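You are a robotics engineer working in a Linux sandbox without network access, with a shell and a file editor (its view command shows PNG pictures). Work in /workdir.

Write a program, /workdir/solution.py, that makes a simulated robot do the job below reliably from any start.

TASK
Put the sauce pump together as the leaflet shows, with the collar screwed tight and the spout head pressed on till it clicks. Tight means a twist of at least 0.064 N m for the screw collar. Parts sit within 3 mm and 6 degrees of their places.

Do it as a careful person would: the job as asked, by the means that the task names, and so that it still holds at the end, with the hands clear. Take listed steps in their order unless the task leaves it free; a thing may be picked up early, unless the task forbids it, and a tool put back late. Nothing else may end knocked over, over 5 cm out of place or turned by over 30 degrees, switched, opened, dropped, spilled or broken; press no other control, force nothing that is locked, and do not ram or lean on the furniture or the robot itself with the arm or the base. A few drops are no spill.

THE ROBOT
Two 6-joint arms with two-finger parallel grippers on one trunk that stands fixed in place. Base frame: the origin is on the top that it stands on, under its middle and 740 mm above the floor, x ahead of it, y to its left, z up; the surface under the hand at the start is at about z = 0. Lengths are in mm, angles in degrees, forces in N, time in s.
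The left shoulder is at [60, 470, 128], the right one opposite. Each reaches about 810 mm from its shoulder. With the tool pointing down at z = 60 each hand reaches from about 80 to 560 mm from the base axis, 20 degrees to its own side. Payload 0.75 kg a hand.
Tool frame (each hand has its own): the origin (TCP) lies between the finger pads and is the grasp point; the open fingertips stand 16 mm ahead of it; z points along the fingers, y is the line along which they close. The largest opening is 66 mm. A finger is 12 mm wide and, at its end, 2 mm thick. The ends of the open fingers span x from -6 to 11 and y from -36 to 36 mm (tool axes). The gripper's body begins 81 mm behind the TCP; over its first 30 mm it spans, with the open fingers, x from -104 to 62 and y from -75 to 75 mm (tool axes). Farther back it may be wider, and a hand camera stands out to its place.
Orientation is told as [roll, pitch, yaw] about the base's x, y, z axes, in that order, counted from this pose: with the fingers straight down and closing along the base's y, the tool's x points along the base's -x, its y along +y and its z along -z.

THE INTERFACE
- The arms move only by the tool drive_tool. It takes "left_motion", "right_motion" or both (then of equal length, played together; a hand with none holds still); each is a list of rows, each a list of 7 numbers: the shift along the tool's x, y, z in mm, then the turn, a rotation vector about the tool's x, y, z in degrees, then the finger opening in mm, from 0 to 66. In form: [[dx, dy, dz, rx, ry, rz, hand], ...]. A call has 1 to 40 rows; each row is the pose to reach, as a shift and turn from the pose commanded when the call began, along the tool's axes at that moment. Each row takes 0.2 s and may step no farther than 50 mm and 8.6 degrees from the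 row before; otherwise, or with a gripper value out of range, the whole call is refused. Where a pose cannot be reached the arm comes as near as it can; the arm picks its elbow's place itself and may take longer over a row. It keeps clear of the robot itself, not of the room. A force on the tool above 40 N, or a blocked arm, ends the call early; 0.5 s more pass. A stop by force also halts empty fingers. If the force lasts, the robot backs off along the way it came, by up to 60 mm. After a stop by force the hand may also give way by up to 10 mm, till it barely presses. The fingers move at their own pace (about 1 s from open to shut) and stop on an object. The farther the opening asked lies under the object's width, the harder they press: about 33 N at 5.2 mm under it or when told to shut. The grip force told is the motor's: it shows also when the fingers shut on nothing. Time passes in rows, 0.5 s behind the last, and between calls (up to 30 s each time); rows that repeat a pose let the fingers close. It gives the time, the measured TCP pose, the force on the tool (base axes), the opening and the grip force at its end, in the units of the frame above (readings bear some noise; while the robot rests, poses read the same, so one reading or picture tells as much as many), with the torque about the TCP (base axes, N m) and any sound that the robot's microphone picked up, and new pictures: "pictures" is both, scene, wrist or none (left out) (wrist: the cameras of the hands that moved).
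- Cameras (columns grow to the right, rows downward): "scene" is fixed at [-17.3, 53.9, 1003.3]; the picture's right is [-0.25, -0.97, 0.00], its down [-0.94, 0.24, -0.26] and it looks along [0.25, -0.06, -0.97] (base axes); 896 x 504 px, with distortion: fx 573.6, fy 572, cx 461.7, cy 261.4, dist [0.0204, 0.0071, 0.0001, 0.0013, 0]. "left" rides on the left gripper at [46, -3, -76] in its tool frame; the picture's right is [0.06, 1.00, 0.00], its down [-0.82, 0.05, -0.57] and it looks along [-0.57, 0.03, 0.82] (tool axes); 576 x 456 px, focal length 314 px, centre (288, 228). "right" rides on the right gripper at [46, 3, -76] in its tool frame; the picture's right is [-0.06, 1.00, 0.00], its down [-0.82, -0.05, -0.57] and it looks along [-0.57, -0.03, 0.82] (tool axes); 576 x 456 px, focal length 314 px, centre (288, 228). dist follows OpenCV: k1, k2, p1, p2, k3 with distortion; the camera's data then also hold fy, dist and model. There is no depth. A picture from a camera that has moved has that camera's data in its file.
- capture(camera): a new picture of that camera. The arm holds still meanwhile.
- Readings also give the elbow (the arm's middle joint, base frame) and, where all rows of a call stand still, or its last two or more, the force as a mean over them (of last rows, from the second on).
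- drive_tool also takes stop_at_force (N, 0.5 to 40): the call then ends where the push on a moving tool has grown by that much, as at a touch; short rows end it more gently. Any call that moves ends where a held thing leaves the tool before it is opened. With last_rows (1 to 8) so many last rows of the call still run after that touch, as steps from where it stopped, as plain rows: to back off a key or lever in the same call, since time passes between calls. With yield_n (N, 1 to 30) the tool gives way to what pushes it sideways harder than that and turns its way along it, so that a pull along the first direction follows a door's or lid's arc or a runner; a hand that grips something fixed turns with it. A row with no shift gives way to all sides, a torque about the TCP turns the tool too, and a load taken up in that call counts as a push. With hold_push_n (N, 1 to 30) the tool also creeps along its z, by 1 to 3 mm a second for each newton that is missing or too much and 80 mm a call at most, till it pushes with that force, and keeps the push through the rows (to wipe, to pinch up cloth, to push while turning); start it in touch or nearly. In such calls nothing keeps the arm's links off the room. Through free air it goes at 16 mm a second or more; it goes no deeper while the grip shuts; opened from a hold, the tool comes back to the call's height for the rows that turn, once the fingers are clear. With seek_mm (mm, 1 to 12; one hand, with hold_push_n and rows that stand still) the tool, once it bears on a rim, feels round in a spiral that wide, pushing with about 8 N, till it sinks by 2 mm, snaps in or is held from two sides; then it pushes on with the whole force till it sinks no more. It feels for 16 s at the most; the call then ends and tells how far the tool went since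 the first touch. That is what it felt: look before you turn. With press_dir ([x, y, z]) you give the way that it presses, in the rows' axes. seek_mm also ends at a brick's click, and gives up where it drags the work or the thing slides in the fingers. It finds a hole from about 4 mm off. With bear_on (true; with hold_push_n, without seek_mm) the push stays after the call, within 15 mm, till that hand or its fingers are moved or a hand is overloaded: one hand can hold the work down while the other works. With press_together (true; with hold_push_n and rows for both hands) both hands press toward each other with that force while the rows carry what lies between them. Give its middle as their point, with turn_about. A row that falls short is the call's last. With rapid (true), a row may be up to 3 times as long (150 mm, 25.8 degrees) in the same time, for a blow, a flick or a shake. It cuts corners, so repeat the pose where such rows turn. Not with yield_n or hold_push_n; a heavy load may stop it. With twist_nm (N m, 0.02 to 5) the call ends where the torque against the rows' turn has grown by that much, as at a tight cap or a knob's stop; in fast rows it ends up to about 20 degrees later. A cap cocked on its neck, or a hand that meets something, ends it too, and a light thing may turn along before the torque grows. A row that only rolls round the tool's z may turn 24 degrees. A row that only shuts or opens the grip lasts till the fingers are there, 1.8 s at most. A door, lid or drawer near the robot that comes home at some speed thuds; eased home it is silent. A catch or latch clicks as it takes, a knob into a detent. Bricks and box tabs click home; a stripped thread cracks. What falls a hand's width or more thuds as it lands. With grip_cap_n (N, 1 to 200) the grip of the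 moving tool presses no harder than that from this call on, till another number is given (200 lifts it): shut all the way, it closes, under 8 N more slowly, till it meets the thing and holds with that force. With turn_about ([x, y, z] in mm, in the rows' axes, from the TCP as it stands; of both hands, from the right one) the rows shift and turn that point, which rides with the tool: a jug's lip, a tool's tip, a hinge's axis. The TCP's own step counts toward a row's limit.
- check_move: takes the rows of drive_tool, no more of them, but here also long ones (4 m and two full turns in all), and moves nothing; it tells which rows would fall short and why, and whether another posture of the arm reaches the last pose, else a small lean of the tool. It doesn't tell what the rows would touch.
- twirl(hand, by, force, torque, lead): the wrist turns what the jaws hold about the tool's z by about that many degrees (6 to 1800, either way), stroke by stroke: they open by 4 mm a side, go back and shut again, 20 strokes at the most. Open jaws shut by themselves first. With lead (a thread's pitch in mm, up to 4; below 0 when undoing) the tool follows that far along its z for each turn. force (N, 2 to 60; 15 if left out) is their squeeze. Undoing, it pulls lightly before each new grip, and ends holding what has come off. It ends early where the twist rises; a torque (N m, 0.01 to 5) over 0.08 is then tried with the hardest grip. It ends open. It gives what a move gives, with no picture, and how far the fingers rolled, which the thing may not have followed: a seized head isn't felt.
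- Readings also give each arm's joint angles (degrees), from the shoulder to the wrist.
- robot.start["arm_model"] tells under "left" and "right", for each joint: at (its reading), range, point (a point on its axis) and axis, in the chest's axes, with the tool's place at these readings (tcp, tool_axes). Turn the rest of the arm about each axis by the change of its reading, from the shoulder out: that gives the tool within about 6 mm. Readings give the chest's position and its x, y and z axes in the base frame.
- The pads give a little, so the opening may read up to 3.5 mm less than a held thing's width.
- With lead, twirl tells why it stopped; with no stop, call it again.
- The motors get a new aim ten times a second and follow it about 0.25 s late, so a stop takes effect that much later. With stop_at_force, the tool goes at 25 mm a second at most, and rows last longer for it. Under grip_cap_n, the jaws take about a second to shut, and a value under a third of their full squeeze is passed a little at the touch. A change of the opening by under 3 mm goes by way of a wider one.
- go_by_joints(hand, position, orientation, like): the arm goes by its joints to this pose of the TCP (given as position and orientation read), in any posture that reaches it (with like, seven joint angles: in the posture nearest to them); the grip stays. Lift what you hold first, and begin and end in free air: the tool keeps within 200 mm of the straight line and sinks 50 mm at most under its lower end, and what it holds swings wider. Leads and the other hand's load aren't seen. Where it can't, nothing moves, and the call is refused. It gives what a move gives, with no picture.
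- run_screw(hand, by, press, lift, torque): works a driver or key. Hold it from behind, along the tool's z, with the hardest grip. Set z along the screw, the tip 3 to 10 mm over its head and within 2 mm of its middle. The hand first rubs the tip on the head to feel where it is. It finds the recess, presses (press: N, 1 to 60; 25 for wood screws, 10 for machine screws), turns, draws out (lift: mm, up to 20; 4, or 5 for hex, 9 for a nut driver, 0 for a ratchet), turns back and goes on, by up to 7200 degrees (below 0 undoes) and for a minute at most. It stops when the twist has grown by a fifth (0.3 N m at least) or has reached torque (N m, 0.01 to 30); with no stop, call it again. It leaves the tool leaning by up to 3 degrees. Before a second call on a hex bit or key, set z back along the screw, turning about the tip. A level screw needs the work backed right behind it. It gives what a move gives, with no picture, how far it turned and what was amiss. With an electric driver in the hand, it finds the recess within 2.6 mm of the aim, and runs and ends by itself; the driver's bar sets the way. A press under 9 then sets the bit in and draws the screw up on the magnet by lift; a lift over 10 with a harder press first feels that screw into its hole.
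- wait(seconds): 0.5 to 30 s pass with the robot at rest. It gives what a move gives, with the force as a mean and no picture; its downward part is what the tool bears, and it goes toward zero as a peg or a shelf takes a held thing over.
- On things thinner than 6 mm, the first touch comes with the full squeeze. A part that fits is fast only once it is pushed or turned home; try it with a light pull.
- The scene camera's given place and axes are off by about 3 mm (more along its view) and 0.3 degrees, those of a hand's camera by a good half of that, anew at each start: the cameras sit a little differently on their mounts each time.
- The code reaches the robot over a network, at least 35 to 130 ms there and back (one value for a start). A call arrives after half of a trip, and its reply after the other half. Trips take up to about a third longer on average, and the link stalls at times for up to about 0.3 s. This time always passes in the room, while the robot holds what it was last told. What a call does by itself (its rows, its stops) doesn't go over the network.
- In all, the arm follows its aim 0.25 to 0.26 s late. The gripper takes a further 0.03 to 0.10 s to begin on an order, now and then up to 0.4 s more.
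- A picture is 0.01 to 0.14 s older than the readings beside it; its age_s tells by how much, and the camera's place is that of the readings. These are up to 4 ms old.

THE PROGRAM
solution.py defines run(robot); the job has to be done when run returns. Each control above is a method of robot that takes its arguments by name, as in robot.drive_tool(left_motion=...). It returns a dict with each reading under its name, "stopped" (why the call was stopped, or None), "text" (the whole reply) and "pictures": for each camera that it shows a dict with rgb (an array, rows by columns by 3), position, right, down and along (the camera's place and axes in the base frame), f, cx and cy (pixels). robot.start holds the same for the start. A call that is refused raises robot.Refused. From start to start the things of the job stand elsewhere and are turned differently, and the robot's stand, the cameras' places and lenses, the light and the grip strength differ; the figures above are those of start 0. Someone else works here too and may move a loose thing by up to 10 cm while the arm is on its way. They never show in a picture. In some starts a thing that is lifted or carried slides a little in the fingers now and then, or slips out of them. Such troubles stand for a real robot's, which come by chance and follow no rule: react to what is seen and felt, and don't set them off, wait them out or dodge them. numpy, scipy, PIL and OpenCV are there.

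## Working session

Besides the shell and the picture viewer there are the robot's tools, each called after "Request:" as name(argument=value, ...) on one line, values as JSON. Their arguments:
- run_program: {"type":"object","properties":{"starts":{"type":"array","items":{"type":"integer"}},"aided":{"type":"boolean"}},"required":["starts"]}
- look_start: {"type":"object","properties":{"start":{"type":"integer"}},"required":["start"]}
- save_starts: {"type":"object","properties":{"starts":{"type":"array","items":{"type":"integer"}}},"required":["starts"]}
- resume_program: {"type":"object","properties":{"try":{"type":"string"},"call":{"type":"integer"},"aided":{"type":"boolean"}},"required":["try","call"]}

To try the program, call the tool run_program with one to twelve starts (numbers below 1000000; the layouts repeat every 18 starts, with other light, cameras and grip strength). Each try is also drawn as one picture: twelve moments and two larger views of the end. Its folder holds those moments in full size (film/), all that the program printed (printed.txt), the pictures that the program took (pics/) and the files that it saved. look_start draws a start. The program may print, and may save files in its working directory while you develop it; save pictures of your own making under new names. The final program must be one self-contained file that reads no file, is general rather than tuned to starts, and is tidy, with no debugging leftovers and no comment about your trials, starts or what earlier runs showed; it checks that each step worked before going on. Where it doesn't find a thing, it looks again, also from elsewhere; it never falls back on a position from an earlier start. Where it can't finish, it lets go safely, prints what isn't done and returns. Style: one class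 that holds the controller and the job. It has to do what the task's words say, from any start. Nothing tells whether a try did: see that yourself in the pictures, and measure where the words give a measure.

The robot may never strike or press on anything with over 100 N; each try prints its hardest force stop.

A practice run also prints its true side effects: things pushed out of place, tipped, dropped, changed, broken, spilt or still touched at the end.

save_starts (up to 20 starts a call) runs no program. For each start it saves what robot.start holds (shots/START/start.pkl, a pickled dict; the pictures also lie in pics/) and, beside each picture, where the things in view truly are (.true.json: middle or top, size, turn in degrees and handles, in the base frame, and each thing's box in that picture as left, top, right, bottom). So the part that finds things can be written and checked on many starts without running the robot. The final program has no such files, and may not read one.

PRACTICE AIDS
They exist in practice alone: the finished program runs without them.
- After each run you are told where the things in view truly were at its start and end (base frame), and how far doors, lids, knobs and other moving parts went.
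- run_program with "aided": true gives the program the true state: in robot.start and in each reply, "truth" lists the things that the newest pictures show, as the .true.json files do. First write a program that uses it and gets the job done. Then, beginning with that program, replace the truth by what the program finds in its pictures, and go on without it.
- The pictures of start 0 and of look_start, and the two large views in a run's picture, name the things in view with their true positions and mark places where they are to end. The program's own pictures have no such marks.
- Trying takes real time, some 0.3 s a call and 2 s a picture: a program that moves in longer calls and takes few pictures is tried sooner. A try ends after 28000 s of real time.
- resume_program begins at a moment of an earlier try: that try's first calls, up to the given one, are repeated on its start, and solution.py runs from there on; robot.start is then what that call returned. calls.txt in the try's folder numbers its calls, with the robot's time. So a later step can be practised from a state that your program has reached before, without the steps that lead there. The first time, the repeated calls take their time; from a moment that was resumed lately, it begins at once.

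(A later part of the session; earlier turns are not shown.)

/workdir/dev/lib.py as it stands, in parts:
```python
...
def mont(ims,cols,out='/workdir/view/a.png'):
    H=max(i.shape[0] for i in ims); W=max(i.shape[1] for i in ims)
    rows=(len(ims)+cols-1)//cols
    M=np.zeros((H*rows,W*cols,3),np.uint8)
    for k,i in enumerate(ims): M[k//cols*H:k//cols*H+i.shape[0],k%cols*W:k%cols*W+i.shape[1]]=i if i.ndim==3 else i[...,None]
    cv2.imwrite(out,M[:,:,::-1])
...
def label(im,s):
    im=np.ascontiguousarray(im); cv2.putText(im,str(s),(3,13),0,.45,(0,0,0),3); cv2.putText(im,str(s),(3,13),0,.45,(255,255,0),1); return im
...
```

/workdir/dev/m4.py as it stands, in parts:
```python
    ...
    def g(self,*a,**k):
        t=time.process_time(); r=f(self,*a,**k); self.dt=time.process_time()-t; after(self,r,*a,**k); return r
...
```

```bash
cd /workdir; cat src/40_vision.py; cat dev/wrap.py dev/m4.py dev/res.py
```

```text
# ---------------------------------------------------------------- pictures

# One finger at no opening, in tool axes: tip, tip, root, carriage, carriage, back.
FINGER = np.array([[8.83, 0, 16.05], [-1.5, 0, 16.1], [-28.15, 7.1, -60], [-2, 70, -70], [21, 48, -38], [21, 24, -37],
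                   [15.85, 22.45, -25]])


def project(view, points):
    """Columns and rows of points in a view, and their depths."""
    local = (points - view.camera[:3, 3]) @ view.camera[:3, :3]
    return local[..., :2] / np.maximum(local[..., 2:], 1.0) * view.focal + view.centre, local[..., 2]


def sample(image, places, method=cv2.INTER_LINEAR):
    """The image's values at a two-dimensional array of places."""
    return cv2.remap(image, places.astype(np.float32), None, method)


def make_view(name, picture, read, joints, gap):
    """A picture without distortion, with the part of it that the fingers leave free."""
    rgb, centre = np.asarray(picture["rgb"], np.uint8), np.array([picture["cx"], picture["cy"]]) - .5
    view = Record(name=name, focal=picture["f"], centre=centre, read=read, joints=joints, gap=gap, maps=None,
                  jitter=np.zeros(6), fingers=None)
    free = np.full(rgb.shape[:2], 255, np.uint8)
    if name == "scene":
        lens = [np.array([[view.focal, 0, centre[0]], [0, fy, centre[1]], [0, 0, 1]])
                for fy in (picture.get("fy", view.focal), view.focal)]
        rgb, free = (cv2.undistort(image, lens[0], np.asarray(picture.get("dist", np.zeros(5)), float), None, lens[1])
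                     for image in (rgb, free))
        axes = Rotation.from_matrix(np.array([picture[key] for key in ("right", "down", "along")]).T).as_matrix()
        view.given = frame(picture["position"], axes)
    else:
        view.camera = MOUNT[name]
        fingers = [(FINGER + Y * gap / 2) * [1, side, 1] for side in (1, -1)]
        for corners in fingers:
            cv2.fillPoly(free, [project(view, corners)[0].round().astype(np.int32)], 0)
        view.fingers = shape(*(line(*np.array(ends)[::side], FROM_DARK, step=1.5)
                               for side, (tip, heel, root, *_, back) in zip((1, -1), fingers)
                               for ends in ((tip, heel), (heel, .6 * heel + .4 * root), (.6 * tip + .4 * back, tip))))
    view.rgb = rgb
    view.free = cv2.erode(free, np.ones((5, 5) if name == "scene" else (15, 15), np.uint8), borderValue=255) > 250
    view.free[:2] = view.free[-2:] = view.free[:, :2] = view.free[:, -2:] = False
    return view


def in_sight(view, places):
    columns, rows = (np.clip(places[..., k] + .5, 0, view.free.shape[1 - k] - 1).astype(int) for k in (0, 1))
    return view.free[rows, columns]


def set_camera(view, errors):
    """Works out where the tools and the camera truly were when the picture was taken."""
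    view.tools, view.twists = {}, {}
    for hand in SIDE:
        motion, view.twists[hand] = arm_error(hand, view.joints[hand], errors[hand])
        view.tools[hand] = motion @ view.read[hand]
    if view.name == "scene":
        view.camera = nudged(view.given, errors["scene"])
    else:
        view.camera = view.tools[view.name] @ nudged(MOUNT[view.name], errors[view.name][MOUNT_ERRORS])
    view.camera = nudged(view.camera, view.jitter)


def place_in(view, body):
    """A body's pose in the base frame; that of a held body is kept in its hand's frame."""
    return view.tools[body.hand] @ body.pose if body.hand else body.pose


def seen_edges(view, body, others=(), pose=None):
    """A body's edges in the base frame that nothing known hides, with their places and normals in the picture."""
    pose, eye = place_in(view, body) if pose is None else pose, view.camera[:3, 3]
    near_eye = carry(inverse(pose), eye)
    rows = outline(body.shape, near_eye)
    rows = rows[(rows[:, 10] > 0) | ~hidden(body.shape, rows[:, :3], near_eye)]
    rows[:, :3], rows[:, 3:6] = carry(pose, rows[:, :3]), rows[:, 3:6] @ pose[:3, :3].T
    for other in others:
        if other is not body and len(rows):
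            back = inverse(place_in(view, other))
            rows = rows[~hidden(other.shape, carry(back, rows[:, :3]), carry(back, eye))]
    places, depths = project(view, rows[:, :3])
    along = project(view, rows[:, :3] + rows[:, 3:6])[0] - places
    rows[:, 9] *= np.minimum(1.0, length(along) * 1.2) * (depths > 20)
    return rows, places, unit(along)[:, ::-1] * [-1, 1]


def edge_profiles(view, body, others, reach):
    """The edges in the picture across each of a body's own, and how these move with a twist of the body."""
    rows, places, normals = seen_edges(view, body, others)
    if body.shape is not view.fingers:
        keep = in_sight(view, places) & (rows[:, 9] > 0) & (rows[:, 10] == 0)
        rows, places, normals = rows[keep], places[keep], normals[keep]
    if len(rows) < 4:
        return None
    offsets = np.arange(-reach - 2, reach + 3)
    across = places[:, None] + normals[:, None] * offsets[:, None]
    aside = normals[:, None, ::-1] * [1, -1]
    left, middle, right = (sample(view.rgb, across + aside * step, cv2.INTER_CUBIC).astype(np.float32)
                           for step in (-1.2, 0, 1.2))
    colours = (left + middle + right) / 3
    change, crossing = colours[:, 2:] - colours[:, :-2], length(right - left)[:, 1:-1]
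    tones = rows[:, None, 6:9]
    contrast = np.where(tones.any(2), (change * tones).sum(2), length(change))
    before, peak, after = contrast[:, :-2], contrast[:, 1:-1], contrast[:, 2:]
    found = offsets[2:-2] + ((after - before) / (2 * np.maximum(2 * peak - before - after, 1e-3))).clip(-.5, .5)
    clear = (peak - .5 * crossing[:, 1:-1]).clip(0) / (colours[:, 2:-2].mean(2) + 60)
    strength = clear ** 2 / (clear ** 2 + .12 ** 2) * (peak > before) * (peak >= after)
    if body.shape is not view.fingers:
        strength *= in_sight(view, across[:, 2:-2])
    depth = (rows[:, :3] - view.camera[:3, 3]) @ view.camera[:3, 2]
    slope = np.c_[normals * view.focal, -((places - view.centre) * normals).sum(1)] / depth[:, None]
    slope = slope @ view.camera[:3, :3].T
    return Record(found=found, strength=strength, weight=rows[:, 9], places=places, normals=normals,
                  slopes=np.c_[np.radians(np.cross(rows[:, :3], slope)), slope])


def pull(profile, moved, width):
    """How far each edge is drawn by the picture's edges within about width pixels, and how surely."""
    gaps = profile.found - moved[:, None]
    shares = profile.strength / (1 + (gaps / width) ** 2) ** 2
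    total = shares.sum(1)
    return (shares * gaps).sum(1) / (total + 1e-9), profile.weight * total / (total + .3)


def twists_about(origin, axes):
    """Twists about the base's origin for turns about these axes through origin and shifts along them."""
    return np.hstack([joint_twists(axes.T, origin, np.zeros(3)), np.vstack([np.zeros((3, 3)), axes])])


def adjust(views, bodies, others, errors, widths, calibrate=False):
    """Moves the bodies, and if asked the errors of arms and cameras, till the outlines lie on the pictures' edges.

    Each body is held to its guess by its spread.  Each picture's camera may be a little off by itself.
    """
    spreads = [body.spread for body in bodies] + [JITTER] * len(views)
    names = list(errors) if calibrate else []
    spreads += [SCENE_SPREAD if name == "scene" else ERROR_SPREAD for name in names]
    ends = np.cumsum([0] + [len(spread) for spread in spreads])
    slots = [slice(*ends[k:k + 2]) for k in range(len(spreads))]
    view_slots, error_slots = slots[len(bodies):], dict(zip(names, slots[len(bodies) + len(views):]))
    prior = np.concatenate(spreads) ** -2.0
    for width in widths:
        terms = []
        for view, view_slot in zip(views, view_slots):
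            eye = view.camera[:3, 3]
            fingers = [Record(shape=view.fingers, hand=view.name, pose=np.eye(4))] * (calibrate and bool(view.fingers))
            for body, slot in zip(bodies + fingers, slots[:len(bodies)] + [None]):
                profile = edge_profiles(view, body, others if slot else (), int(2.5 * width + 2))
                if profile is None:
                    continue
                links = np.zeros((6, ends[-1]))
                links[:, view_slot] = -twists_about(eye, np.eye(3)) * (body.hand != view.name)
                if slot:
                    axes = view.tools[body.hand][:3, :3] if body.hand else np.eye(3)
                    links[:, slot] = twists_about(place_in(view, body)[:3, 3], axes)
                if calibrate and view.name == "scene":
                    links[:, error_slots["scene"]] = -twists_about(eye, np.eye(3))
                elif calibrate:
                    mount = twists_about(eye, view.tools[view.name][:3, :3])
                    links[:, error_slots[view.name]] = -np.c_[view.twists[view.name] * (not body.hand), mount]
                used = links.any(0).nonzero()[0]
                terms.append((profile, used, profile.slopes @ links[:, used], body))
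        strayed = np.concatenate([step_between(body.guess, body.pose) for body in bodies]
                                 + [view.jitter for view in views] + [errors[name] for name in names])
        step = np.zeros(ends[-1])
        for _ in range(4):
            stiffness, force = np.diag(prior), -prior * (strayed + step)
            for profile, used, slopes, _body in terms:
                gaps, sureness = pull(profile, slopes @ step[used], width)
                weights = sureness * min(1.0, 60 / profile.weight.sum()) / max(width, 1.0) ** 2 * 2
                stiffness[np.ix_(used, used)] += slopes.T @ (slopes * weights[:, None])
                force[used] += slopes.T @ (weights * gaps)
            step += 1.4 * np.linalg.solve(stiffness, force)
        for body, slot in zip(bodies, slots):
            body.pose = nudged(body.pose, step[slot])
        for name in names:
            errors[name] = errors[name] + step[error_slots[name]]
        for view, slot in zip(views, view_slots):
            view.jitter = view.jitter + step[slot]
            set_camera(view, errors)
    doubt = np.sqrt(np.diag(np.linalg.inv(stiffness)))
    for body, slot in zip(bodies, slots):
        mine = [(pull(profile, slopes @ step[used], 1.0)[1].sum(), profile.weight.sum())
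                for profile, used, slopes, owner in terms if owner is body]
        matched, body.seen = np.sum(mine, 0) if mine else (0.0, 0.0)
        body.match, body.doubt = matched / (body.seen + 3), doubt[slot]


def colour_maps(image):
    """How surely each pixel is red, green, grey (against the wood's tint), and as plain as table or tray."""
    r, g, b = np.moveaxis(image + 5, 2, 0)
    wood = (r > 1.08 * g) & (r < 1.4 * g) & (g > 1.12 * b) & (g > 90)
    bluer = b / r - (np.median((b / r)[wood]) if wood.sum() > 2000 else .66)
    red, green, grey = np.clip([(r / g - 1.35) / .3, np.minimum(.92 - r / g, .94 - b / g) / .06,
                                np.minimum(r / g - .84, bluer - .04) / .06], 0, 1)
    return [red, green, grey, 1 - np.maximum(red, grey)]


def edge_maps(view):
    """For eight directions, how clear an edge of that direction lies near each pixel; then the colour maps."""
    if view.maps is None:
        image = cv2.GaussianBlur(view.rgb.astype(np.float32), (0, 0), .7)
        right, down = (cv2.Sobel(image, cv2.CV_32F, *order, scale=.25) for order in ((1, 0), (0, 1)))
        xx, xy, yy = ((first * second).sum(2) for first, second in ((right, right), (right, down), (down, down)))
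        power = (xx + yy) / (cv2.blur(image.mean(2), (5, 5)) + 60) ** 2
        clear, double = power / (power + .15 ** 2) * view.free, np.arctan2(2 * xy, xx - yy)
        maps = [clear * np.cos(double - k * np.pi / 4).clip(0) for k in range(8)]
        maps = [cv2.GaussianBlur(cv2.dilate(one.astype(np.float32), np.ones((2, 2))), (0, 0), .8) for one in maps]
        view.maps = (255 * np.array(maps + colour_maps(image)) * view.free).astype(np.uint8)
    return view.maps


def sweep(view, rows, normals, origin, steps):
    """For each small step of these edges about origin, the weight that finds an edge and the weight in sight."""
    if not len(rows):
        return np.zeros((2, len(steps)))
    local, arm = carry(inverse(view.camera), rows[:, :3]), rows[:, :3] - origin
    moves = np.concatenate([np.radians(np.cross(np.eye(3)[:, None], arm)), np.eye(3)[:, None] + 0 * arm])
    moves = np.moveaxis(moves @ view.camera[:3, :3], 2, 0).astype(np.float32)
    x, y, z = steps.astype(np.float32) @ moves + local.T[:, None].astype(np.float32)
    scale, (height, width) = view.focal / np.maximum(z, 1), view.free.shape
    pixels = ((y * scale + view.centre[1] + .5).clip(0, height - 1).astype(np.int32) * width
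              + (x * scale + view.centre[0] + .5).clip(0, width - 1).astype(np.int32))
    bins = np.round(np.arctan2(normals[:, 1], normals[:, 0]) / np.pi * 8).astype(np.int32) % 8
    bins = np.maximum(bins, rows[:, 10].astype(np.int32))
    weight = rows[:, 9].astype(np.float32)
    return np.array([edge_maps(view).take(pixels + bins * height * width) @ weight / 255,
                     view.free.take(pixels) @ weight])


def grid(*ranges):
    """All steps within the six half ranges, each given with its spacing as a pair, or as 0."""
    axes = [np.arange(-(one[0] // one[1]), one[0] // one[1] + 1) * one[1] if one else [0.0] for one in ranges]
    return np.stack(np.meshgrid(*axes, indexing="ij"), -1).reshape(-1, 6)


def search(views, body, others, steps, stride=1):
    """Moves the body by the step that lays it best on the pictures; gives a score for that."""
    found, seen = total = np.zeros((2, len(steps)))
    for view in views:
        origin, axes = place_in(view, body)[:3, 3], view.tools[body.hand][:3, :3] if body.hand else np.eye(3)
        place, depth = project(view, origin)
        if depth > 20 and (abs(place - view.centre) < view.centre + 100 * view.focal / depth).all():
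            rows, _, normals = seen_edges(view, body, others)
            moves = (steps.reshape(-1, 3) @ axes.T).reshape(-1, 6)
            total += stride * sweep(view, rows[::stride], normals[::stride], origin, moves)
    scores = (found - .3 * seen) / np.sqrt(seen + 30)
    body.pose = nudged(body.pose, steps[scores.argmax()])
    return scores.max()


def search_from(poses, views, body, others, steps, stride=1):
    """Searches from each of these poses and leaves the body where it lies best; gives the score there."""
    tries = []
    for pose in poses:
        body.pose = pose
        tries.append((search(views, body, others, steps, stride), body.pose))
    score, body.pose = max(tries, key=lambda one: one[0])
    return score


def colours_seen(views, body, others):
    """For each colour, the weight of a body's marked points that show it, and the weight of those in sight."""
    total = np.full((4, 2), .1)
    for view in views:
        rows, _, normals = seen_edges(view, body, others)
        for colour in set(rows[:, 10]) - {0}:
            chosen = rows[:, 10] == colour
            total[int(colour) - RED] += sweep(view, rows[chosen], normals[chosen], 0, np.zeros((1, 6)))[:, 0]
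    return total.T


def shades(view, pose, height, *radii):
    """The picture's brightness round circles about a pose's axis, one row for each."""
    points = np.multiply.outer(radii, ring(8, 0)[:, :3] / 8) + height * Z
    return sample(view.rgb, project(view, carry(pose, points))[0]).mean(2)


def shows_inside(view, barrel, name):
    """Whether a picture down the barrel shows the ball's glint, or the spring's top coil round its dark core."""
    wall, flange, core = (np.median(shades(view, barrel, *circles)) for circles in ((100, 12), (86, 20), (63, 5, 6, 7)))
    glint = np.percentile(shades(view, barrel, 16, 1, 2, 3, 4, 5), 92)
    coil = np.median(shades(view, barrel, 63, 9, 10, 11, 12, 13).max(0))
    return glint > 2 * wall if name == "ball" else coil > max(3 * core, .8 * glint) and wall < .8 * flange


def best_turn(view, bodies, others):
    """The turn of the camera that lays these bodies best on its picture, and the weight of edges then found."""
    rows, places, normals = (np.concatenate(one) for one in zip(*(seen_edges(view, body, others) for body in bodies)))
    near = (rows[:, 9] > .4) & (rows[:, 10] == 0) & (abs(places - view.centre) < view.centre + 40).all(1)
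    steps = grid((7, .5), (7, .5), (6, 1.5), 0, 0, 0)
    steps[:, :3] = steps[:, :3] @ view.camera[:3, :3].T
    found, seen = sweep(view, rows[near], normals[near], view.camera[:3, 3], steps)
    best = np.argmax(found - .15 * seen)
    return -steps[best], found[best]


def rough_errors(views, bodies, others):
    """A first estimate of an arm's errors, from how far each of its pictures looks aside."""
    slopes, offsets = [], []
    for view in views:
        turn, found = best_turn(view, bodies, others)
        if found > 25:
            eye, axes = view.camera[:3, 3], view.camera[:3, :3]
            twists = np.c_[view.twists[view.name], twists_about(eye, np.eye(3)) @ turn]
            ahead = np.radians(np.cross(twists[:3].T, eye + 250 * axes[:, 2])).T + twists[3:]
            seen = np.vstack([3 * axes[:, 2] @ twists[:3], axes[:, :2].T @ ahead])
            slopes.append(seen[:, :-1])
            offsets.append(seen[:, -1])
    errors, weights = np.zeros(len(ERROR_SPREAD)), np.ones(len(slopes))
    for _ in range(10 * bool(slopes)):
        stiffness = np.einsum("n,nij,nik->jk", weights, slopes, slopes) + np.diag(9 / ERROR_SPREAD[:14] ** 2)
        errors[:14] = np.linalg.solve(stiffness, np.einsum("n,nij,ni->j", weights, slopes, offsets))
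        weights = 1 / (1 + (length(np.array(slopes) @ errors[:14] - offsets) / 5) ** 2)
    return errors


JITTER = np.array([.08, .08, .08, .4, .4, .4])
SCENE_SPREAD = np.array([.3, .3, .3, 3, 3, 4])


# ---------------------------------------------------------------- DEV
import pickle, time, os, sys, traceback, glob
np.set_printoptions(precision=2, suppress=True, linewidth=200)
TN={'sauce jar':'jar','pump lid':'lid','pump barrel':'barrel','valve ball':'ball','pump spring':'spring','plunger':'plunger','screw collar':'collar','spout head':'head','green parts tray':'parts tray','green lid tray':'lid tray'}
def true_pose(t):
    n=TN[t['name']]; p=np.array([*t['centre'][:2],t['foot_top_z'][0]]); yaw=t['yaw']
    if n=='head':
        yaw-=90; p[:2]-=27.5*np.array([np.cos(np.radians(yaw)),np.sin(np.radians(yaw))])
    return upright(p,yaw)
class Spy:
    def __init__(s,robot):
        s.r=robot; s.n=0; s.truth={}; s.Refused=robot.Refused; s.start=robot.start; s.f=open('log.pkl','wb'); s.t=open('dev.txt','w'); s.put('start',{},robot.start)
    def put(s,name,kw,r):
        e={k:v for k,v in r.items() if k!='pictures'}; e['call']=name; e['kw']=kw; e['n']=s.n
        e['pictures']={c:{**{k:v for k,v in p.items() if k!='rgb'},'png':cv2.imencode('.png',np.asarray(p['rgb'])[:,:,::-1])[1].tobytes()} for c,p in (r.get('pictures') or {}).items()}
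        for t in r.get('truth') or []: s.truth[TN.get(t['name'],t['name'])]=t
        pickle.dump(e,s.f); s.f.flush()
        extra=[l for l in r.get('text','').split('\n') if not l.startswith(('left','right','time_s','chest','hardest press','stops so far','taken')) and l.strip()]
        if extra and name!='start': s.say('  >>',name,' | '.join(extra)[:400])
    def say(s,*a): s.t.write(" ".join(map(str,(s.n,*a)))+"\n"); s.t.flush()
    def __getattr__(s,name):
        f=getattr(s.r,name)
        def call(**kw):
            r=f(**kw); s.n+=1; s.put(name,kw,r); return r
        return call
def dots(im,uv,col=(255,0,255),sc=1,org=(0,0),r=8):
    for u,v in uv:
        if abs(u)<3000 and abs(v)<3000: cv2.circle(im,(int(round(((u-org[0]+.5)*sc-.5)*8)),int(round(((v-org[1]+.5)*sc-.5)*8))),r,col,-1,cv2.LINE_AA,3)
def snap(job,v,bodies,tag,others=None):
    im=cv2.resize(v.rgb,None,fx=2,fy=2,interpolation=cv2.INTER_CUBIC)
    for b,col in zip(bodies,[(255,0,255),(0,255,255)]*9):
        rows,pl,n=seen_edges(v,b,job.solids() if others is None else others); dots(im,pl[in_sight(v,pl)&(rows[:,9]>0)],col,2)
    os.makedirs('ov',exist_ok=True); cv2.imwrite(f'ov/{job.robot.n:04d}_{tag}.jpg',im[:,:,::-1],[1,88])
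def checkpoint(job,tag):
    pickle.dump(({k:v for k,v in job.__dict__.items() if k!='robot'},job.robot.truth),open(f'ck_{tag}.pkl','wb')); job.robot.say('CHECKPOINT',tag)
def restore(job,path):
    d,t=pickle.load(open(path,'rb')); job.__dict__.update(d); job.robot.truth={**t,**job.robot.truth}; job.note(job.robot.start)
    for b in job.things.values(): b.shape=SHAPES[b.name]
def tr(job,n):
    t=job.robot.truth.get(n)
    return f"{n}:{t['centre']} z{t['foot_top_z']} yaw{t['yaw']} tilt{t['tilt']}" if t else n+':?'
def feel(job,h): return f"F{np.array(job.reply[h+'_ft_force'])} gap{job.gap(h)}"
def traced(name,after):
    f=getattr(PumpJob,name)
    def g(self,*a,**k):
        t=time.process_time(); r=f(self,*a,**k); self.dt=time.process_time()-t; after(self,r,*a,**k); return r
    setattr(PumpJob,name,g)
_refine=PumpJob.refine
def refine(self,views,bodies,spread,steps=None):
    old=[b.pose for b in bodies]; _refine(self,views,bodies,spread,steps); who=sys._getframe(1).f_code.co_name
    if who=='scan' or not views: return
    for b,o in zip(bodies,old):
        w=self.world_pose(b); self.robot.say(' ',who,b.name,'by',step_between(o,b.pose).round(1),'m%.2f s%.0f'%(b.match,b.seen),'at',w[:3,3].round(1),'yaw%.0f tilt%.1f'%(yaw_of(w),tilt_of(w)),('in %s'%b.pose[:3,3].round(1)) if b.hand else '',tr(self,b.name))
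    for k,v in enumerate(views[-2:] if who=='is_seated' else views[-1:]): snap(self,v,bodies,who+'_'+bodies[0].name+'ab'[k])
PumpJob.refine=refine
def brief(b): return f"{middle_of(b).round().astype(int)} y{yaw_of(b.pose):.0f} t{tilt_of(b.pose):.0f} m{b.match:.2f} s{b.seen:.0f}"
traced('scan',lambda s,r,V,n,*a: s.robot.say('scan',n,len(V),'t%.0f'%s.dt,*[brief(b)+' |' for b in r[:2]],tr(s,n)))
traced('plan',lambda s,r,p,g,l,h: hasattr(p,'shape') and s.robot.say('plan',p.name,'none' if r is None else f'{r.hand} {r.cost:.1f} {r.spare} {s.joints_to(r.hand,p.pose@r.grasp).round()} {r.goal[:3,3].round()}','t%.1f'%s.dt))
_ease=PumpJob.ease_down
def ease(s,p,g,a,b,rims=()):
    mv=s.steer; log=[]
    def move(*x,**k):
        mv(*x,**k); log.append((s.reply[p.hand+'_ft_force'][2],*(rot(-Z*yaw_of(s.tool(p.hand)))@(s.world_pose(p)[:3,3]-g[:3,3]))))
    s.steer=move
    try: r=_ease(s,p,g,a,b,rims)
    finally: del s.steer
    log=np.array(log); s.robot.say('ease',p.name,'SET' if not rims else 'HOME' if r<b+3.5 else 'TOUCH','h%.1f'%r,'off',log[:,1:3].mean(0).round(1),log[:,1:3].std(0).round(1),'last',log[-1,1:3].round(1),'Fz',*['%.0f'%f for f in log[:,0]])
    return r
PumpJob.ease_down=ease
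traced('sight_square',lambda s,r,p: s.robot.say('square err %.1f'%wrap(yaw_of(p.pose)-s.robot.truth.get('barrel',{}).get('yaw',0),90),'lid err %.1f'%wrap(yaw_of(s.things['lid'].pose)-s.robot.truth.get('lid',{}).get('yaw',0),90)))
traced('press_home',lambda s,r,p,g: s.robot.say('press_home',s.heard,(s.world_pose(p)-g)[:3,3].round(1),feel(s,p.hand)))
_stroke=PumpJob.stroke
def stroke(s,h,c,*a):
    mv=s.steer; log=[]
    def move(*x,**k):
        mv(*x,**k); log.append((s.reply[h+'_moment'][2],*(s.tool(h)-c.pose)[:3,3],s.gap(h)))
    s.steer=move
    try: r=_stroke(s,h,c,*a)
    finally: del s.steer
    log=np.array(log); s.robot.say('stroke',a[1:],r,'xyz',log[:,1:4].min(0).round(1),log[:,1:4].max(0).round(1),'gap',log[1,4],'M',*['%.0f'%(100*f) for f in log[:,0]]); return r
PumpJob.stroke=stroke
traced('screw_on',lambda s,r,*a,**k: s.robot.say('screw_on',s.tight,k))
traced('pinch',lambda s,r,p,pl: s.robot.say('pinch',p.name,'gap',s.gap(pl.hand)))
traced('press_again',lambda s,r,p: s.robot.say('press_again',s.heard))
def peeked(s,v,*a):
    snap(s,v,[],'peek%d'%len(s.built)); f=lambda *a: shades(v,s.things['barrel'].pose,*a)
    s.robot.say('peek',len(s.built),'wall %.0f flange %.0f glint %.0f ring %.0f core %.0f'%(np.median(f(100,12)),np.median(f(86.4,20)),np.percentile(f(16,1,2,3,4,5),92),np.median(f(63,9,10,11,12,13).max(0)),np.median(f(63,5,6,7))))
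traced('peek',peeked)
traced('face_label',lambda s,r,*a: s.robot.say('label: jar yaw %.0f'%yaw_of(s.things['jar'].pose),tr(s,'jar')))
traced('calibrate',lambda s,r,V: s.robot.say('cal',len(V),'t%.1f'%s.dt,*[(n,step_between(b.guess,b.pose)[2:5].round(1),round(b.match,2)) for n,b in s.things.items() if n in LARGE]))
traced('get_to_know_table',lambda s,r: checkpoint(s,'cal'))
traced('fit',lambda s,r,n: (s.robot.say('DONE',tr(s,n),s.heard),checkpoint(s,n)))
_print=print; JOB=[]
def print(*a):
    JOB[0].robot.say('PRINT',*a); _print(*[str(x)[:90] for x in a])
def safe(f):
    def run(robot):
        job=PumpJob(Spy(robot)); JOB[:]=[job]
        try: f(job)
        except Exception: job.robot.say(traceback.format_exc()); _print(traceback.format_exc()[-300:])
    return run
ATTEMPTS=4
def resume(job):
    t=job.robot.start['time_s']; p=job.robot.start['left_position']+job.robot.start['right_position']
    best=[]
    for f in glob.glob('/workdir/runs/0[2-9]*/ck_*.pkl'):
        r=pickle.load(open(f,'rb'))[0]['reply']
        best.append((length(np.subtract(p,r['left_position']+r['right_position'])),f))
    job.robot.say('RESUME',min(best)); restore(job,min(best)[1])
@safe
def run(job):
    if job.robot.start['time_s']<1: return job.work()
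    resume(job)
    for n in FITS:
        if n not in job.built and (not job.keep_trying(job.fit,n) or n==globals().get('UNTIL')): break
```

```bash
cd /workdir; cat dev/s.sh dev/c.sh dev/rep.py dev/pics.py dev/ov.py dev/calls.py dev/tr.py | cut -c1-220; awk '$1>=170 && $1<=290' runs/027_start9/dev.txt | cut -c1-200 | head -50
```

```text
#!/bin/bash
# s.sh RUNGLOB [pattern] [width]
for d in /workdir/runs/$1; do echo "== $(basename $d)"; grep -E "${2:-PRINT|TOUCH|DONE|Trace|Error|screw_on|>>|turn_in}" $d/dev.txt | grep -v "drive_tool hardest\|capture taken" | bash /workdir/dev/c.sh ${3:-150}; done
sed -E 's/ doubt \[[^]]*\]//; s/ +/ /g; s/\[ /[/g; s/\.0([],])/\1/g' | cut -c1-${1:-230}
def rep(path,*pairs):
    s=open('/workdir/'+path).read()
    for a,b in zip(pairs[::2],pairs[1::2]):
        assert s.count(a)==1,(path,s.count(a),a)
        s=s.replace(a,b)
    open('/workdir/'+path,'w').write(s)
import sys
exec(open('/workdir/dev/lib.py').read())
# pics.py RUN a b step scale cols crop names
L=loadlog(sys.argv[1],False); a,b,st=map(int,sys.argv[2:5]); sc=float(sys.argv[5]); cols=int(sys.argv[6]); crop=[int(x) for x in sys.argv[7].split(',')]; names=sys.argv[8].split(',') if len(sys.argv)>8 else []
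ims=[]
for e in [e for e in L[a:b+1] if e['pictures']][::st]:
    c,p=list(e['pictures'].items())[0]; im=cv2.imdecode(np.frombuffer(p['png'],np.uint8),1)[:,:,::-1]
    if c!='scene': im=im[crop[1]:crop[3],crop[0]:crop[2]][::-1,::-1]
    ims.append(label(cv2.resize(im,None,fx=sc,fy=sc,interpolation=cv2.INTER_AREA if sc<1 else cv2.INTER_CUBIC),e['n']))
    if names: print(e['n'],*[f"{TN[t['name']]} {t['centre']} z{t['foot_top_z']} y{t['yaw']} t{t['tilt']}".replace('.0','') for t in e.get('truth',[]) if TN.get(t['name']) in names])
mont(ims,cols)
import sys,glob,cv2,numpy as np
exec(open('/workdir/dev/lib.py').read())
run=sys.argv[1]; sel=sys.argv[2].split(','); sc=float(sys.argv[3]); cols=int(sys.argv[4]); crop=[int(x) for x in sys.argv[5].split(',')] if len(sys.argv)>5 else None
ims=[]
for f in sorted(glob.glob(f'/workdir/runs/{run}/ov/*.jpg')):
    n=f.split('/')[-1][:-4]
    if any((int(n[:4])==int(s) if s.isdigit() else s in n) for s in sel):
        im=cv2.imread(f)[:,:,::-1]
        if crop: im=im[2*crop[1]:2*crop[3],2*crop[0]:2*crop[2]]
        ims.append(label(cv2.resize(im[::-1,::-1],None,fx=sc/2,fy=sc/2,interpolation=cv2.INTER_AREA),(f.split('/')[-3][4:]+' ' if '*' in run else '')+n))
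mont(ims,cols)
import sys
exec(open('/workdir/dev/lib.py').read())
L=loadlog(sys.argv[1],False); a,b=int(sys.argv[2]),int(sys.argv[3])
for e in L[a:b+1]:
    if e['call']=='capture': continue
    h='left' if 'left_motion' in e['kw'] or e['kw'].get('hand')=='left' else 'right'
    m=e['kw'].get(h+'_motion')
    print(e['n'],h[0],len(m) if m else e['call'],np.array(m[-1]).round(1) if m else '',e[h+'_position'],np.array(e[h+'_joint angles'])[[0,1,3,4,5,6]],e[h+'_ft_force'],e[h+'_finger_gap'],e.get('heard') or '',e.get('stoppe
import sys
exec(open('/workdir/dev/lib.py').read())
L=loadlog(sys.argv[1],False); a,b=int(sys.argv[2]),int(sys.argv[3]); names=sys.argv[4].split(',')
for e in L[a:b+1]:
    if e.get('truth') and e['pictures']:
        T={TN.get(t['name']):t for t in e['truth']}; c=list(e['pictures'])[0]
        print(e['n'],c[0],e.get(c+'_finger_gap'),*[f"{n[:3]} {T[n]['centre']} z{T[n]['foot_top_z']} y{T[n]['yaw']} t{T[n]['tilt']}".replace('.0','').replace(', ',' ') for n in names if n in T])
174   sight_pump lid by [ 0.  -0.1 -0.  -0.1 -0.1 -0.2] m0.72 s382 at [318.  19.  77.] yaw-42 tilt0.2  lid:[318.0, 18.0, 92.0] z[77.0, 106.0] yaw-42.0 tilt0
174   is_seated barrel by [-0.3  0.6 -0.  -0.8 -1.4  0.8] m0.70 s212 at [317.2  19.1  24.8] yaw-42 tilt0.6  barrel:[318.0, 18.0, 75.0] z[24.0, 126.0] yaw-132.0 tilt0
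174 DONE barrel:[318.0, 18.0, 75.0] z[24.0, 126.0] yaw-132.0 tilt0 
174 CHECKPOINT barrel
174 plan ball right 2.8 22 [ 81.   3. 129. -13.  35.  48.] [318.  20. 128.] t2.0
174 plan ball right 2.8 22 [ 81.   3. 129. -13.  35.  48.] [318.  20. 128.] t2.0
176   measure ball by [ 0.  -0.   0.8  0.9  0.  -1.1] m0.51 s35 at [ 144.1 -135.     9.2] yaw2 tilt0.0  ball:[144.0, -137.0, 18.0] z[10.0, 26.0] yaw37.0 tilt0
179   measure ball by [ 0.   0.   2.4  0.6  0.5 -1. ] m0.53 s35 at [ 144.6 -134.5    8.1] yaw4 tilt0.0  ball:[144.0, -137.0, 18.0] z[10.0, 26.0] yaw37.0 tilt0
182   measure ball by [-0.   0.   1.   0.6  0.6 -0.2] m0.55 s35 at [ 145.3 -134.     7.9] yaw5 tilt0.0  ball:[144.0, -137.0, 18.0] z[10.0, 26.0] yaw37.0 tilt0
183 pinch ball gap 14.2
189   sight_pump lid by [ 0.  -0.1 -0.1  0.1  0.3  0.2] m0.69 s91 at [318.   19.3  77.2] yaw-42 tilt0.1  lid:[318.0, 18.0, 92.0] z[77.0, 106.0] yaw-42.0 tilt0
189   sight_pump barrel by [ 0.  -0.2  0.   0.4  0.   0.1] m0.61 s84 at [317.8  19.5  24.2] yaw-42 tilt0.3  barrel:[318.0, 18.0, 75.0] z[24.0, 126.0] yaw-132.0 tilt0
191   sight_pump lid by [ 0.   0.1  0.  -0.1 -0.2  0. ] m0.70 s223 at [317.9  19.2  77.2] yaw-42 tilt0.2  lid:[318.0, 18.0, 92.0] z[77.0, 106.0] yaw-42.0 tilt0
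191   sight_pump barrel by [-0.1 -0.2  0.   0.2 -0.   0.1] m0.64 s181 at [317.8  19.3  24.3] yaw-42 tilt0.3  barrel:[318.0, 18.0, 75.0] z[24.0, 126.0] yaw-132.0 tilt0
201 ease ball HOME h99.7 off [-0.1 -0.8] [0.6 0.5] last [-0.3 -0.2] Fz -1 1 2 3 2
209   sight_pump lid by [ 0.1 -0.   0.  -0.3  0.2 -0. ] m0.68 s135 at [317.5  19.4  77.2] yaw-42 tilt0.2  lid:[318.0, 18.0, 92.0] z[77.0, 106.0] yaw-42.0 tilt0
209   sight_pump barrel by [ 0.   0.1 -0.   0.1  0.2  0. ] m0.70 s97 at [317.6  19.9  24.2] yaw-42 tilt0.2  barrel:[318.0, 18.0, 75.0] z[24.0, 126.0] yaw-132.0 tilt0
209 peek 3 wall 40 flange 132 glint 71 ring 58 core 19
209 PRINT Setback: the ball didn't sit in its place.
216   sight_pump lid by [-0.1 -0.2  0.   0.4 -0.3 -0.1] m0.69 s107 at [317.9  19.1  77.1] yaw-42 tilt0.0  lid:[318.0, 18.0, 92.0] z[77.0, 106.0] yaw-42.0 tilt0
216   sight_pump barrel by [ 0.1  0.  -0.  -0.1  0.2  0. ] m0.71 s82 at [318.   19.8  24.1] yaw-42 tilt0.1  barrel:[318.0, 18.0, 75.0] z[24.0, 126.0] yaw-132.0 tilt0
216 peek 3 wall 42 flange 143 glint 85 ring 62 core 15
220   sight_pump lid by [ 0.  -0.1  0.1  0.4  0.3  0.1] m0.67 s112 at [318.3  19.5  77.3] yaw-41 tilt0.1  lid:[318.0, 18.0, 92.0] z[77.0, 106.0] yaw-42.0 tilt0
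220   sight_pump barrel by [ 0.1  0.1 -0.  -0.1  0.2  0. ] m0.71 s82 at [318.3  20.3  24.3] yaw-42 tilt0.1  barrel:[318.0, 18.0, 75.0] z[24.0, 126.0] yaw-132.0 tilt0
220 peek 3 wall 40 flange 128 glint 66 ring 56 core 14
220 PRINT Setback: the ball didn't sit in its place.
227   sight_pump lid by [ 0.2  0.1 -0.2 -0.3 -0.  -0. ] m0.69 s97 at [318.   19.4  77.2] yaw-42 tilt0.3  lid:[318.0, 18.0, 92.0] z[77.0, 106.0] yaw-42.0 tilt0
227   sight_pump barrel by [-0.1 -0.1 -0.   0.  -0.   0. ] m0.67 s82 at [317.9  20.4  24.3] yaw-42 tilt0.2  barrel:[318.0, 18.0, 75.0] z[24.0, 126.0] yaw-132.0 tilt0
227 peek 3 wall 37 flange 84 glint 72 ring 50 core 16
234 scan ball 3 t1 [455 137  13] y-0 t0 m0.23 s64 | [ 231 -124   15] y-0 t0 m0.21 s22 | ball:[318.0, 18.0, 36.0] z[23.0, 50.0] yaw23.0 tilt50
234 scan ball 3 t1 [456 137  13] y-0 t0 m0.22 s66 | [455 119  15] y-0 t0 m0.21 s32 | ball:[318.0, 18.0, 36.0] z[23.0, 50.0] yaw23.0 tilt50
273   >> capture taken
273 scan ball 19 t5 [ 476 -247    7] y3 t0 m0.25 s169 | [ 482 -247    9] y2 t0 m0.24 s164 | ball:[318.0, 18.0, 36.0] z[23.0, 50.0] yaw23.0 tilt50
273 scan ball 19 t5 [ 477 -241   12] y1 t0 m0.25 s160 | [ 481 -247    9] y3 t0 m0.24 s162 | ball:[318.0, 18.0, 36.0] z[23.0, 50.0] yaw23.0 tilt50
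273 PRINT Setback: the ball wasn't found.
277   sight_pump lid by [ 0.   0.1 -0.  -0.4 -0.   0.1] m0.70 s130 at [317.6  19.4  77.3] yaw-42 tilt0.3  lid:[318.0, 18.0, 92.0] z[77.0, 106.0] yaw-42.0 tilt0
277   sight_pump barrel by [-0.   0.   0.  -0.  -0.1  0. ] m0.70 s97 at [317.5  20.3  24.3] yaw-42 tilt0.3  barrel:[318.0, 18.0, 75.0] z[24.0, 126.0] yaw-132.0 tilt0
277 peek 3 wall 36 flange 126 glint 72 ring 58 core 11
282   sight_pump lid by [-0.  -0.  -0.   0.1  0.1 -0.1] m0.69 s133 at [317.7  19.5  77.2] yaw-42 tilt0.3  lid:[318.0, 18.0, 92.0] z[77.0, 106.0] yaw-42.0 tilt0
282   sight_pump barrel by [-0.   0.   0.   0.  -0.1  0. ] m0.71 s97 at [317.6  20.3  24.2] yaw-42 tilt0.3  barrel:[318.0, 18.0, 75.0] z[24.0, 126.0] yaw-132.0 tilt0
282 peek 3 wall 39 flange 126 glint 82 ring 53 core 15
282 DONE ball:[318.0, 18.0, 36.0] z[23.0, 50.0] yaw23.0 tilt50 
282 CHECKPOINT ball
282 plan spring right 2.2 22 [ 60.  11. 117.  11.  40. -36.] [318.  20. 115.] t1.3
282 plan spring right 2.2 22 [ 60.  11. 117.  11.  40. -36.] [318.  20. 115.] t1.3
284   measure spring by [-0.  -0.  -0.  -0.   0.5  0.1] m0.60 s96 at [ 241.5 -118.6    0.1] yaw0 tilt0.0  spring:[242.0, -121.0, 18.0] z[0.0, 36.0] yaw-119.0 tilt0
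287   measure spring by [ 0.  -0.  -0.  -0.  -0.1  0.3] m0.57 s96 at [ 241.4 -118.7    0.3] yaw0 tilt0.0  spring:[242.0, -121.0, 18.0] z[0.0, 36.0] yaw-119.0 tilt0
```

```bash
cd /workdir; grep -h " peek " runs/02[0-9]*/dev.txt | awk '{printf "%s wall %s fl %s gl %s r %.2f ring %s core %s\n",$3,$5,$7,$9,$9/$5,$11,$13}' | sort | head -70; cat dev/lib.py | cut -c1-200; ls runs | tr '\n' ' '
```

```text
3 wall 21 fl 44 gl 68 r 3.24 ring 30 core 6
3 wall 24 fl 125 gl 92 r 3.83 ring 34 core 7
3 wall 28 fl 40 gl 73 r 2.61 ring 43 core 15
3 wall 30 fl 101 gl 86 r 2.87 ring 38 core 8
3 wall 30 fl 116 gl 67 r 2.23 ring 38 core 6
3 wall 30 fl 145 gl 127 r 4.23 ring 39 core 9
3 wall 30 fl 64 gl 96 r 3.20 ring 41 core 11
3 wall 30 fl 66 gl 79 r 2.63 ring 39 core 10
3 wall 32 fl 135 gl 85 r 2.66 ring 48 core 15
3 wall 33 fl 122 gl 80 r 2.42 ring 50 core 17
3 wall 36 fl 117 gl 131 r 3.64 ring 44 core 14
3 wall 36 fl 126 gl 72 r 2.00 ring 58 core 11
3 wall 37 fl 123 gl 136 r 3.68 ring 50 core 16
3 wall 37 fl 84 gl 72 r 1.95 ring 50 core 16
3 wall 37 fl 94 gl 122 r 3.30 ring 44 core 13
3 wall 38 fl 134 gl 93 r 2.45 ring 46 core 15
3 wall 39 fl 126 gl 82 r 2.10 ring 53 core 15
3 wall 40 fl 106 gl 119 r 2.98 ring 49 core 16
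3 wall 40 fl 128 gl 66 r 1.65 ring 56 core 14
3 wall 40 fl 132 gl 71 r 1.77 ring 58 core 19
3 wall 42 fl 143 gl 85 r 2.02 ring 62 core 15
3 wall 42 fl 86 gl 119 r 2.83 ring 56 core 19
4 wall 33 fl 36 gl 52 r 1.58 ring 73 core 12
4 wall 34 fl 113 gl 45 r 1.32 ring 86 core 13
4 wall 34 fl 52 gl 56 r 1.65 ring 76 core 14
4 wall 34 fl 60 gl 45 r 1.32 ring 79 core 7
4 wall 34 fl 63 gl 51 r 1.50 ring 68 core 7
4 wall 37 fl 100 gl 36 r 0.97 ring 73 core 14
4 wall 38 fl 120 gl 32 r 0.84 ring 72 core 5
4 wall 40 fl 138 gl 43 r 1.07 ring 68 core 14
4 wall 41 fl 113 gl 59 r 1.44 ring 91 core 10
4 wall 41 fl 127 gl 52 r 1.27 ring 103 core 14
4 wall 42 fl 108 gl 55 r 1.31 ring 70 core 15
4 wall 43 fl 133 gl 65 r 1.51 ring 71 core 8
4 wall 45 fl 150 gl 48 r 1.07 ring 77 core 12
4 wall 45 fl 99 gl 104 r 2.31 ring 90 core 13
4 wall 46 fl 127 gl 60 r 1.30 ring 91 core 14
4 wall 48 fl 108 gl 58 r 1.21 ring 71 core 15
4 wall 51 fl 113 gl 54 r 1.06 ring 70 core 16
4 wall 57 fl 98 gl 52 r 0.91 ring 85 core 17
import glob, os, pickle, json, sys, time
for _f in sorted(glob.glob('/workdir/src/[1-4]*.py')):
    exec(compile(open(_f).read(), _f, 'exec'))
np.set_printoptions(precision=2, suppress=True, linewidth=200)
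def load(run):
    L = pickle.load(open(glob.glob(f'/workdir/runs/{run}/log.pkl')[0],'rb'))
    for e in L:
        for c,p in e.get('pictures',{}).items():
            p['rgb'] = cv2.imdecode(np.frombuffer(p['png'],np.uint8),1)[:,:,::-1].copy()
    return L
def mont(ims,cols,out='/workdir/view/a.png'):
    H=max(i.shape[0] for i in ims); W=max(i.shape[1] for i in ims)
    rows=(len(ims)+cols-1)//cols
    M=np.zeros((H*rows,W*cols,3),np.uint8)
    for k,i in enumerate(ims): M[k//cols*H:k//cols*H+i.shape[0],k%cols*W:k%cols*W+i.shape[1]]=i if i.ndim==3 else i[...,None]
    cv2.imwrite(out,M[:,:,::-1])
def dots(im,uv,col=(255,0,255),sc=1,org=(0,0),r=8):
    for u,v in uv:
        if abs(u)<3000 and abs(v)<3000: cv2.circle(im,(int(round(((u-org[0]+.5)*sc-.5)*8)),int(round(((v-org[1]+.5)*sc-.5)*8))),r,col,-1,cv2.LINE_AA,3)
    return im
def label(im,s):
    im=np.ascontiguousarray(im); cv2.putText(im,str(s),(3,13),0,.45,(0,0,0),3); cv2.putText(im,str(s),(3,13),0,.45,(255,255,0),1); return im
exec(open('/workdir/dev/shapes.py').read())
def read_of(e,h): return frame(e[h+'_position'],Rotation.from_euler('xyz',e[h+'_orientation'],degrees=True).as_matrix()@DOWN)
def view_of(e,c,errors=None):
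    rd={h:read_of(e,h) for h in SIDE}; q={h:np.array(e[h+'_joint angles'])[[0,1,3,4,5,6]] for h in SIDE}
    v=make_view(c,e['pictures'][c],rd,q,e[c+'_finger_gap'] if c!='scene' else 0)
    set_camera(v,errors or noerr()); return v
def noerr(): return dict(left=np.zeros(20),right=np.zeros(20),scene=np.zeros(6))
def show(v,bodies,others=(),sc=1,crop=None,gamma=1,flip=False,found=False):
    im=v.rgb if gamma==1 else (255*(v.rgb/255.)**gamma).astype(np.uint8)
    org=(0,0)
    if crop is not None:
        c,w=crop; c=project(v,np.array(c,float))[0] if len(c)==3 else c
        org=(int(c[0]-w/2),int(c[1]-w/2)); im=cv2.warpAffine(im,np.array([[1.,0,-org[0]],[0,1,-org[1]]]),(w,w))
    im=cv2.resize(im,None,fx=sc,fy=sc,interpolation=cv2.INTER_CUBIC if sc>1 else cv2.INTER_AREA)
    for b in bodies:
        rows,pl,n=seen_edges(v,b,others); k=(in_sight(v,pl)|(b.shape is v.fingers))&(rows[:,9]>0)
        dots(im,pl[k],(255,0,255),sc,org,7)
    return np.ascontiguousarray(im[::-1,::-1]) if flip else im
TN={'sauce jar':'jar','pump lid':'lid','pump barrel':'barrel','valve ball':'ball','pump spring':'spring','plunger':'plunger','screw collar':'collar','spout head':'head','green parts tray':'parts tray'
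def true_pose(t):
    n=TN[t['name']]; p=np.array([*t['centre'][:2],t['foot_top_z'][0]]); yaw=t['yaw']
    if n=='head': yaw-=90; p[:2]-=27.5*np.array([np.cos(np.radians(yaw)),np.sin(np.radians(yaw))])
    return upright(p,yaw)
def true_bodies(L,spread=(.1,.1,.4,.5,.5,.2)):
    B={}
    for e in L:
        for t in e.get('truth',[]):
            n=TN.get(t['name'])
            if n and n not in B: B[n]=Record(name=n,shape=mk(n.split()[-1]),pose=true_pose(t),guess=true_pose(t),spread=np.array(spread),hand=None)
    return B
def loadlog(run,pics=True):
    f=open(glob.glob(f'/workdir/runs/{run}/log.pkl')[0],'rb'); L=[]
    while True:
        try: e=pickle.load(f)
        except EOFError: break
        if pics:
            for p in e['pictures'].values(): p['rgb']=cv2.imdecode(np.frombuffer(p['png'],np.uint8),1)[:,:,::-1].copy()
        L.append(e)
    return L
def shot_truth(s):
    T={}
    for k in (s%18,s%18+18):
        for f in glob.glob(f'/workdir/shots/{k}/pics/*.true.json'):
            j=json.load(open(f))
            for t in (j if isinstance(j,list) else j.get('things',j.get('truth'))): T.setdefault(TN.get(t['name'],t['name']),t)
    return T
002_start14 003_start0 005_start0 005_start10 005_start5 006_start0 007_start0 008_start0 009_start0 010_start0 011_start0 012_start1 012_start16 012_start4 012_start7 013_start4 014_start4 015_start4 016_start4 017_start4 018_start4 019_start2 019_start5 020_start2 020_start3 020_start5 020_start6 020_start8 020_start9 021_start10 021_start14 022_start10 022_start14 023_start10 023_start14 024_start10 024_start14 024_start3 025_start0 025_start1 025_start2 025_start4 025_start5 025_start6 025_start7 025_start8 025_start9 026_start9 027_start0 027_start11 027_start12 027_start15 027_start16 027_start17 027_start6 027_start9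 
```

```bash
cd /workdir; ls runs/027_start9/ov | grep peek; python dev/ov.py '027*' peek3 1.6 6 240,200,380,340 | tail -1
```

```text
0209_peek3.jpg
0216_peek3.jpg
0220_peek3.jpg
0227_peek3.jpg
0277_peek3.jpg
0282_peek3.jpg
0339_peek4.jpg
```

```bash
cd /workdir; python dev/ov.py '027*' peek3 1.1 7 200,130,380,310 | tail -1
```

```text
(no output)
```

View /workdir/view/a.png

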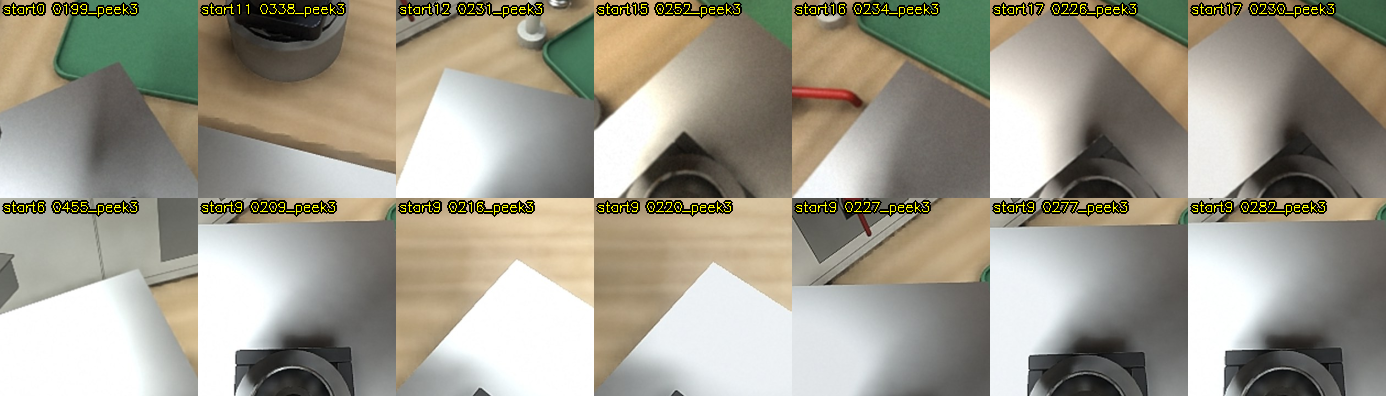

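```bash
cd /workdir; cat > dev/peeks.py <<'E'
import sys,glob
exec(open('/workdir/dev/lib.py').read())
ims=[]
for f in sorted(glob.glob(f'/workdir/runs/{sys.argv[1]}/ov/*{sys.argv[2]}.jpg')):
    im=cv2.imread(f)[:,:,::-1]; g=cv2.blur(im.mean(2).astype(np.float32),(41,41))[:400,400:760]
    y,x=np.unravel_index(g[60:].argmin(),g[60:].shape); y+=60; x+=400
    c=cv2.getRectSubPix(im,(170,170),(int(x),int(y)))
    ims.append(label((255*(c/255.)**.6).astype(np.uint8),f.split('/')[-3][4:]+' '+f.split('/')[-1][:4]))
mont(ims,8)
E
python dev/peeks.py '02[57]*' peek3
```

```text
(no output)
```

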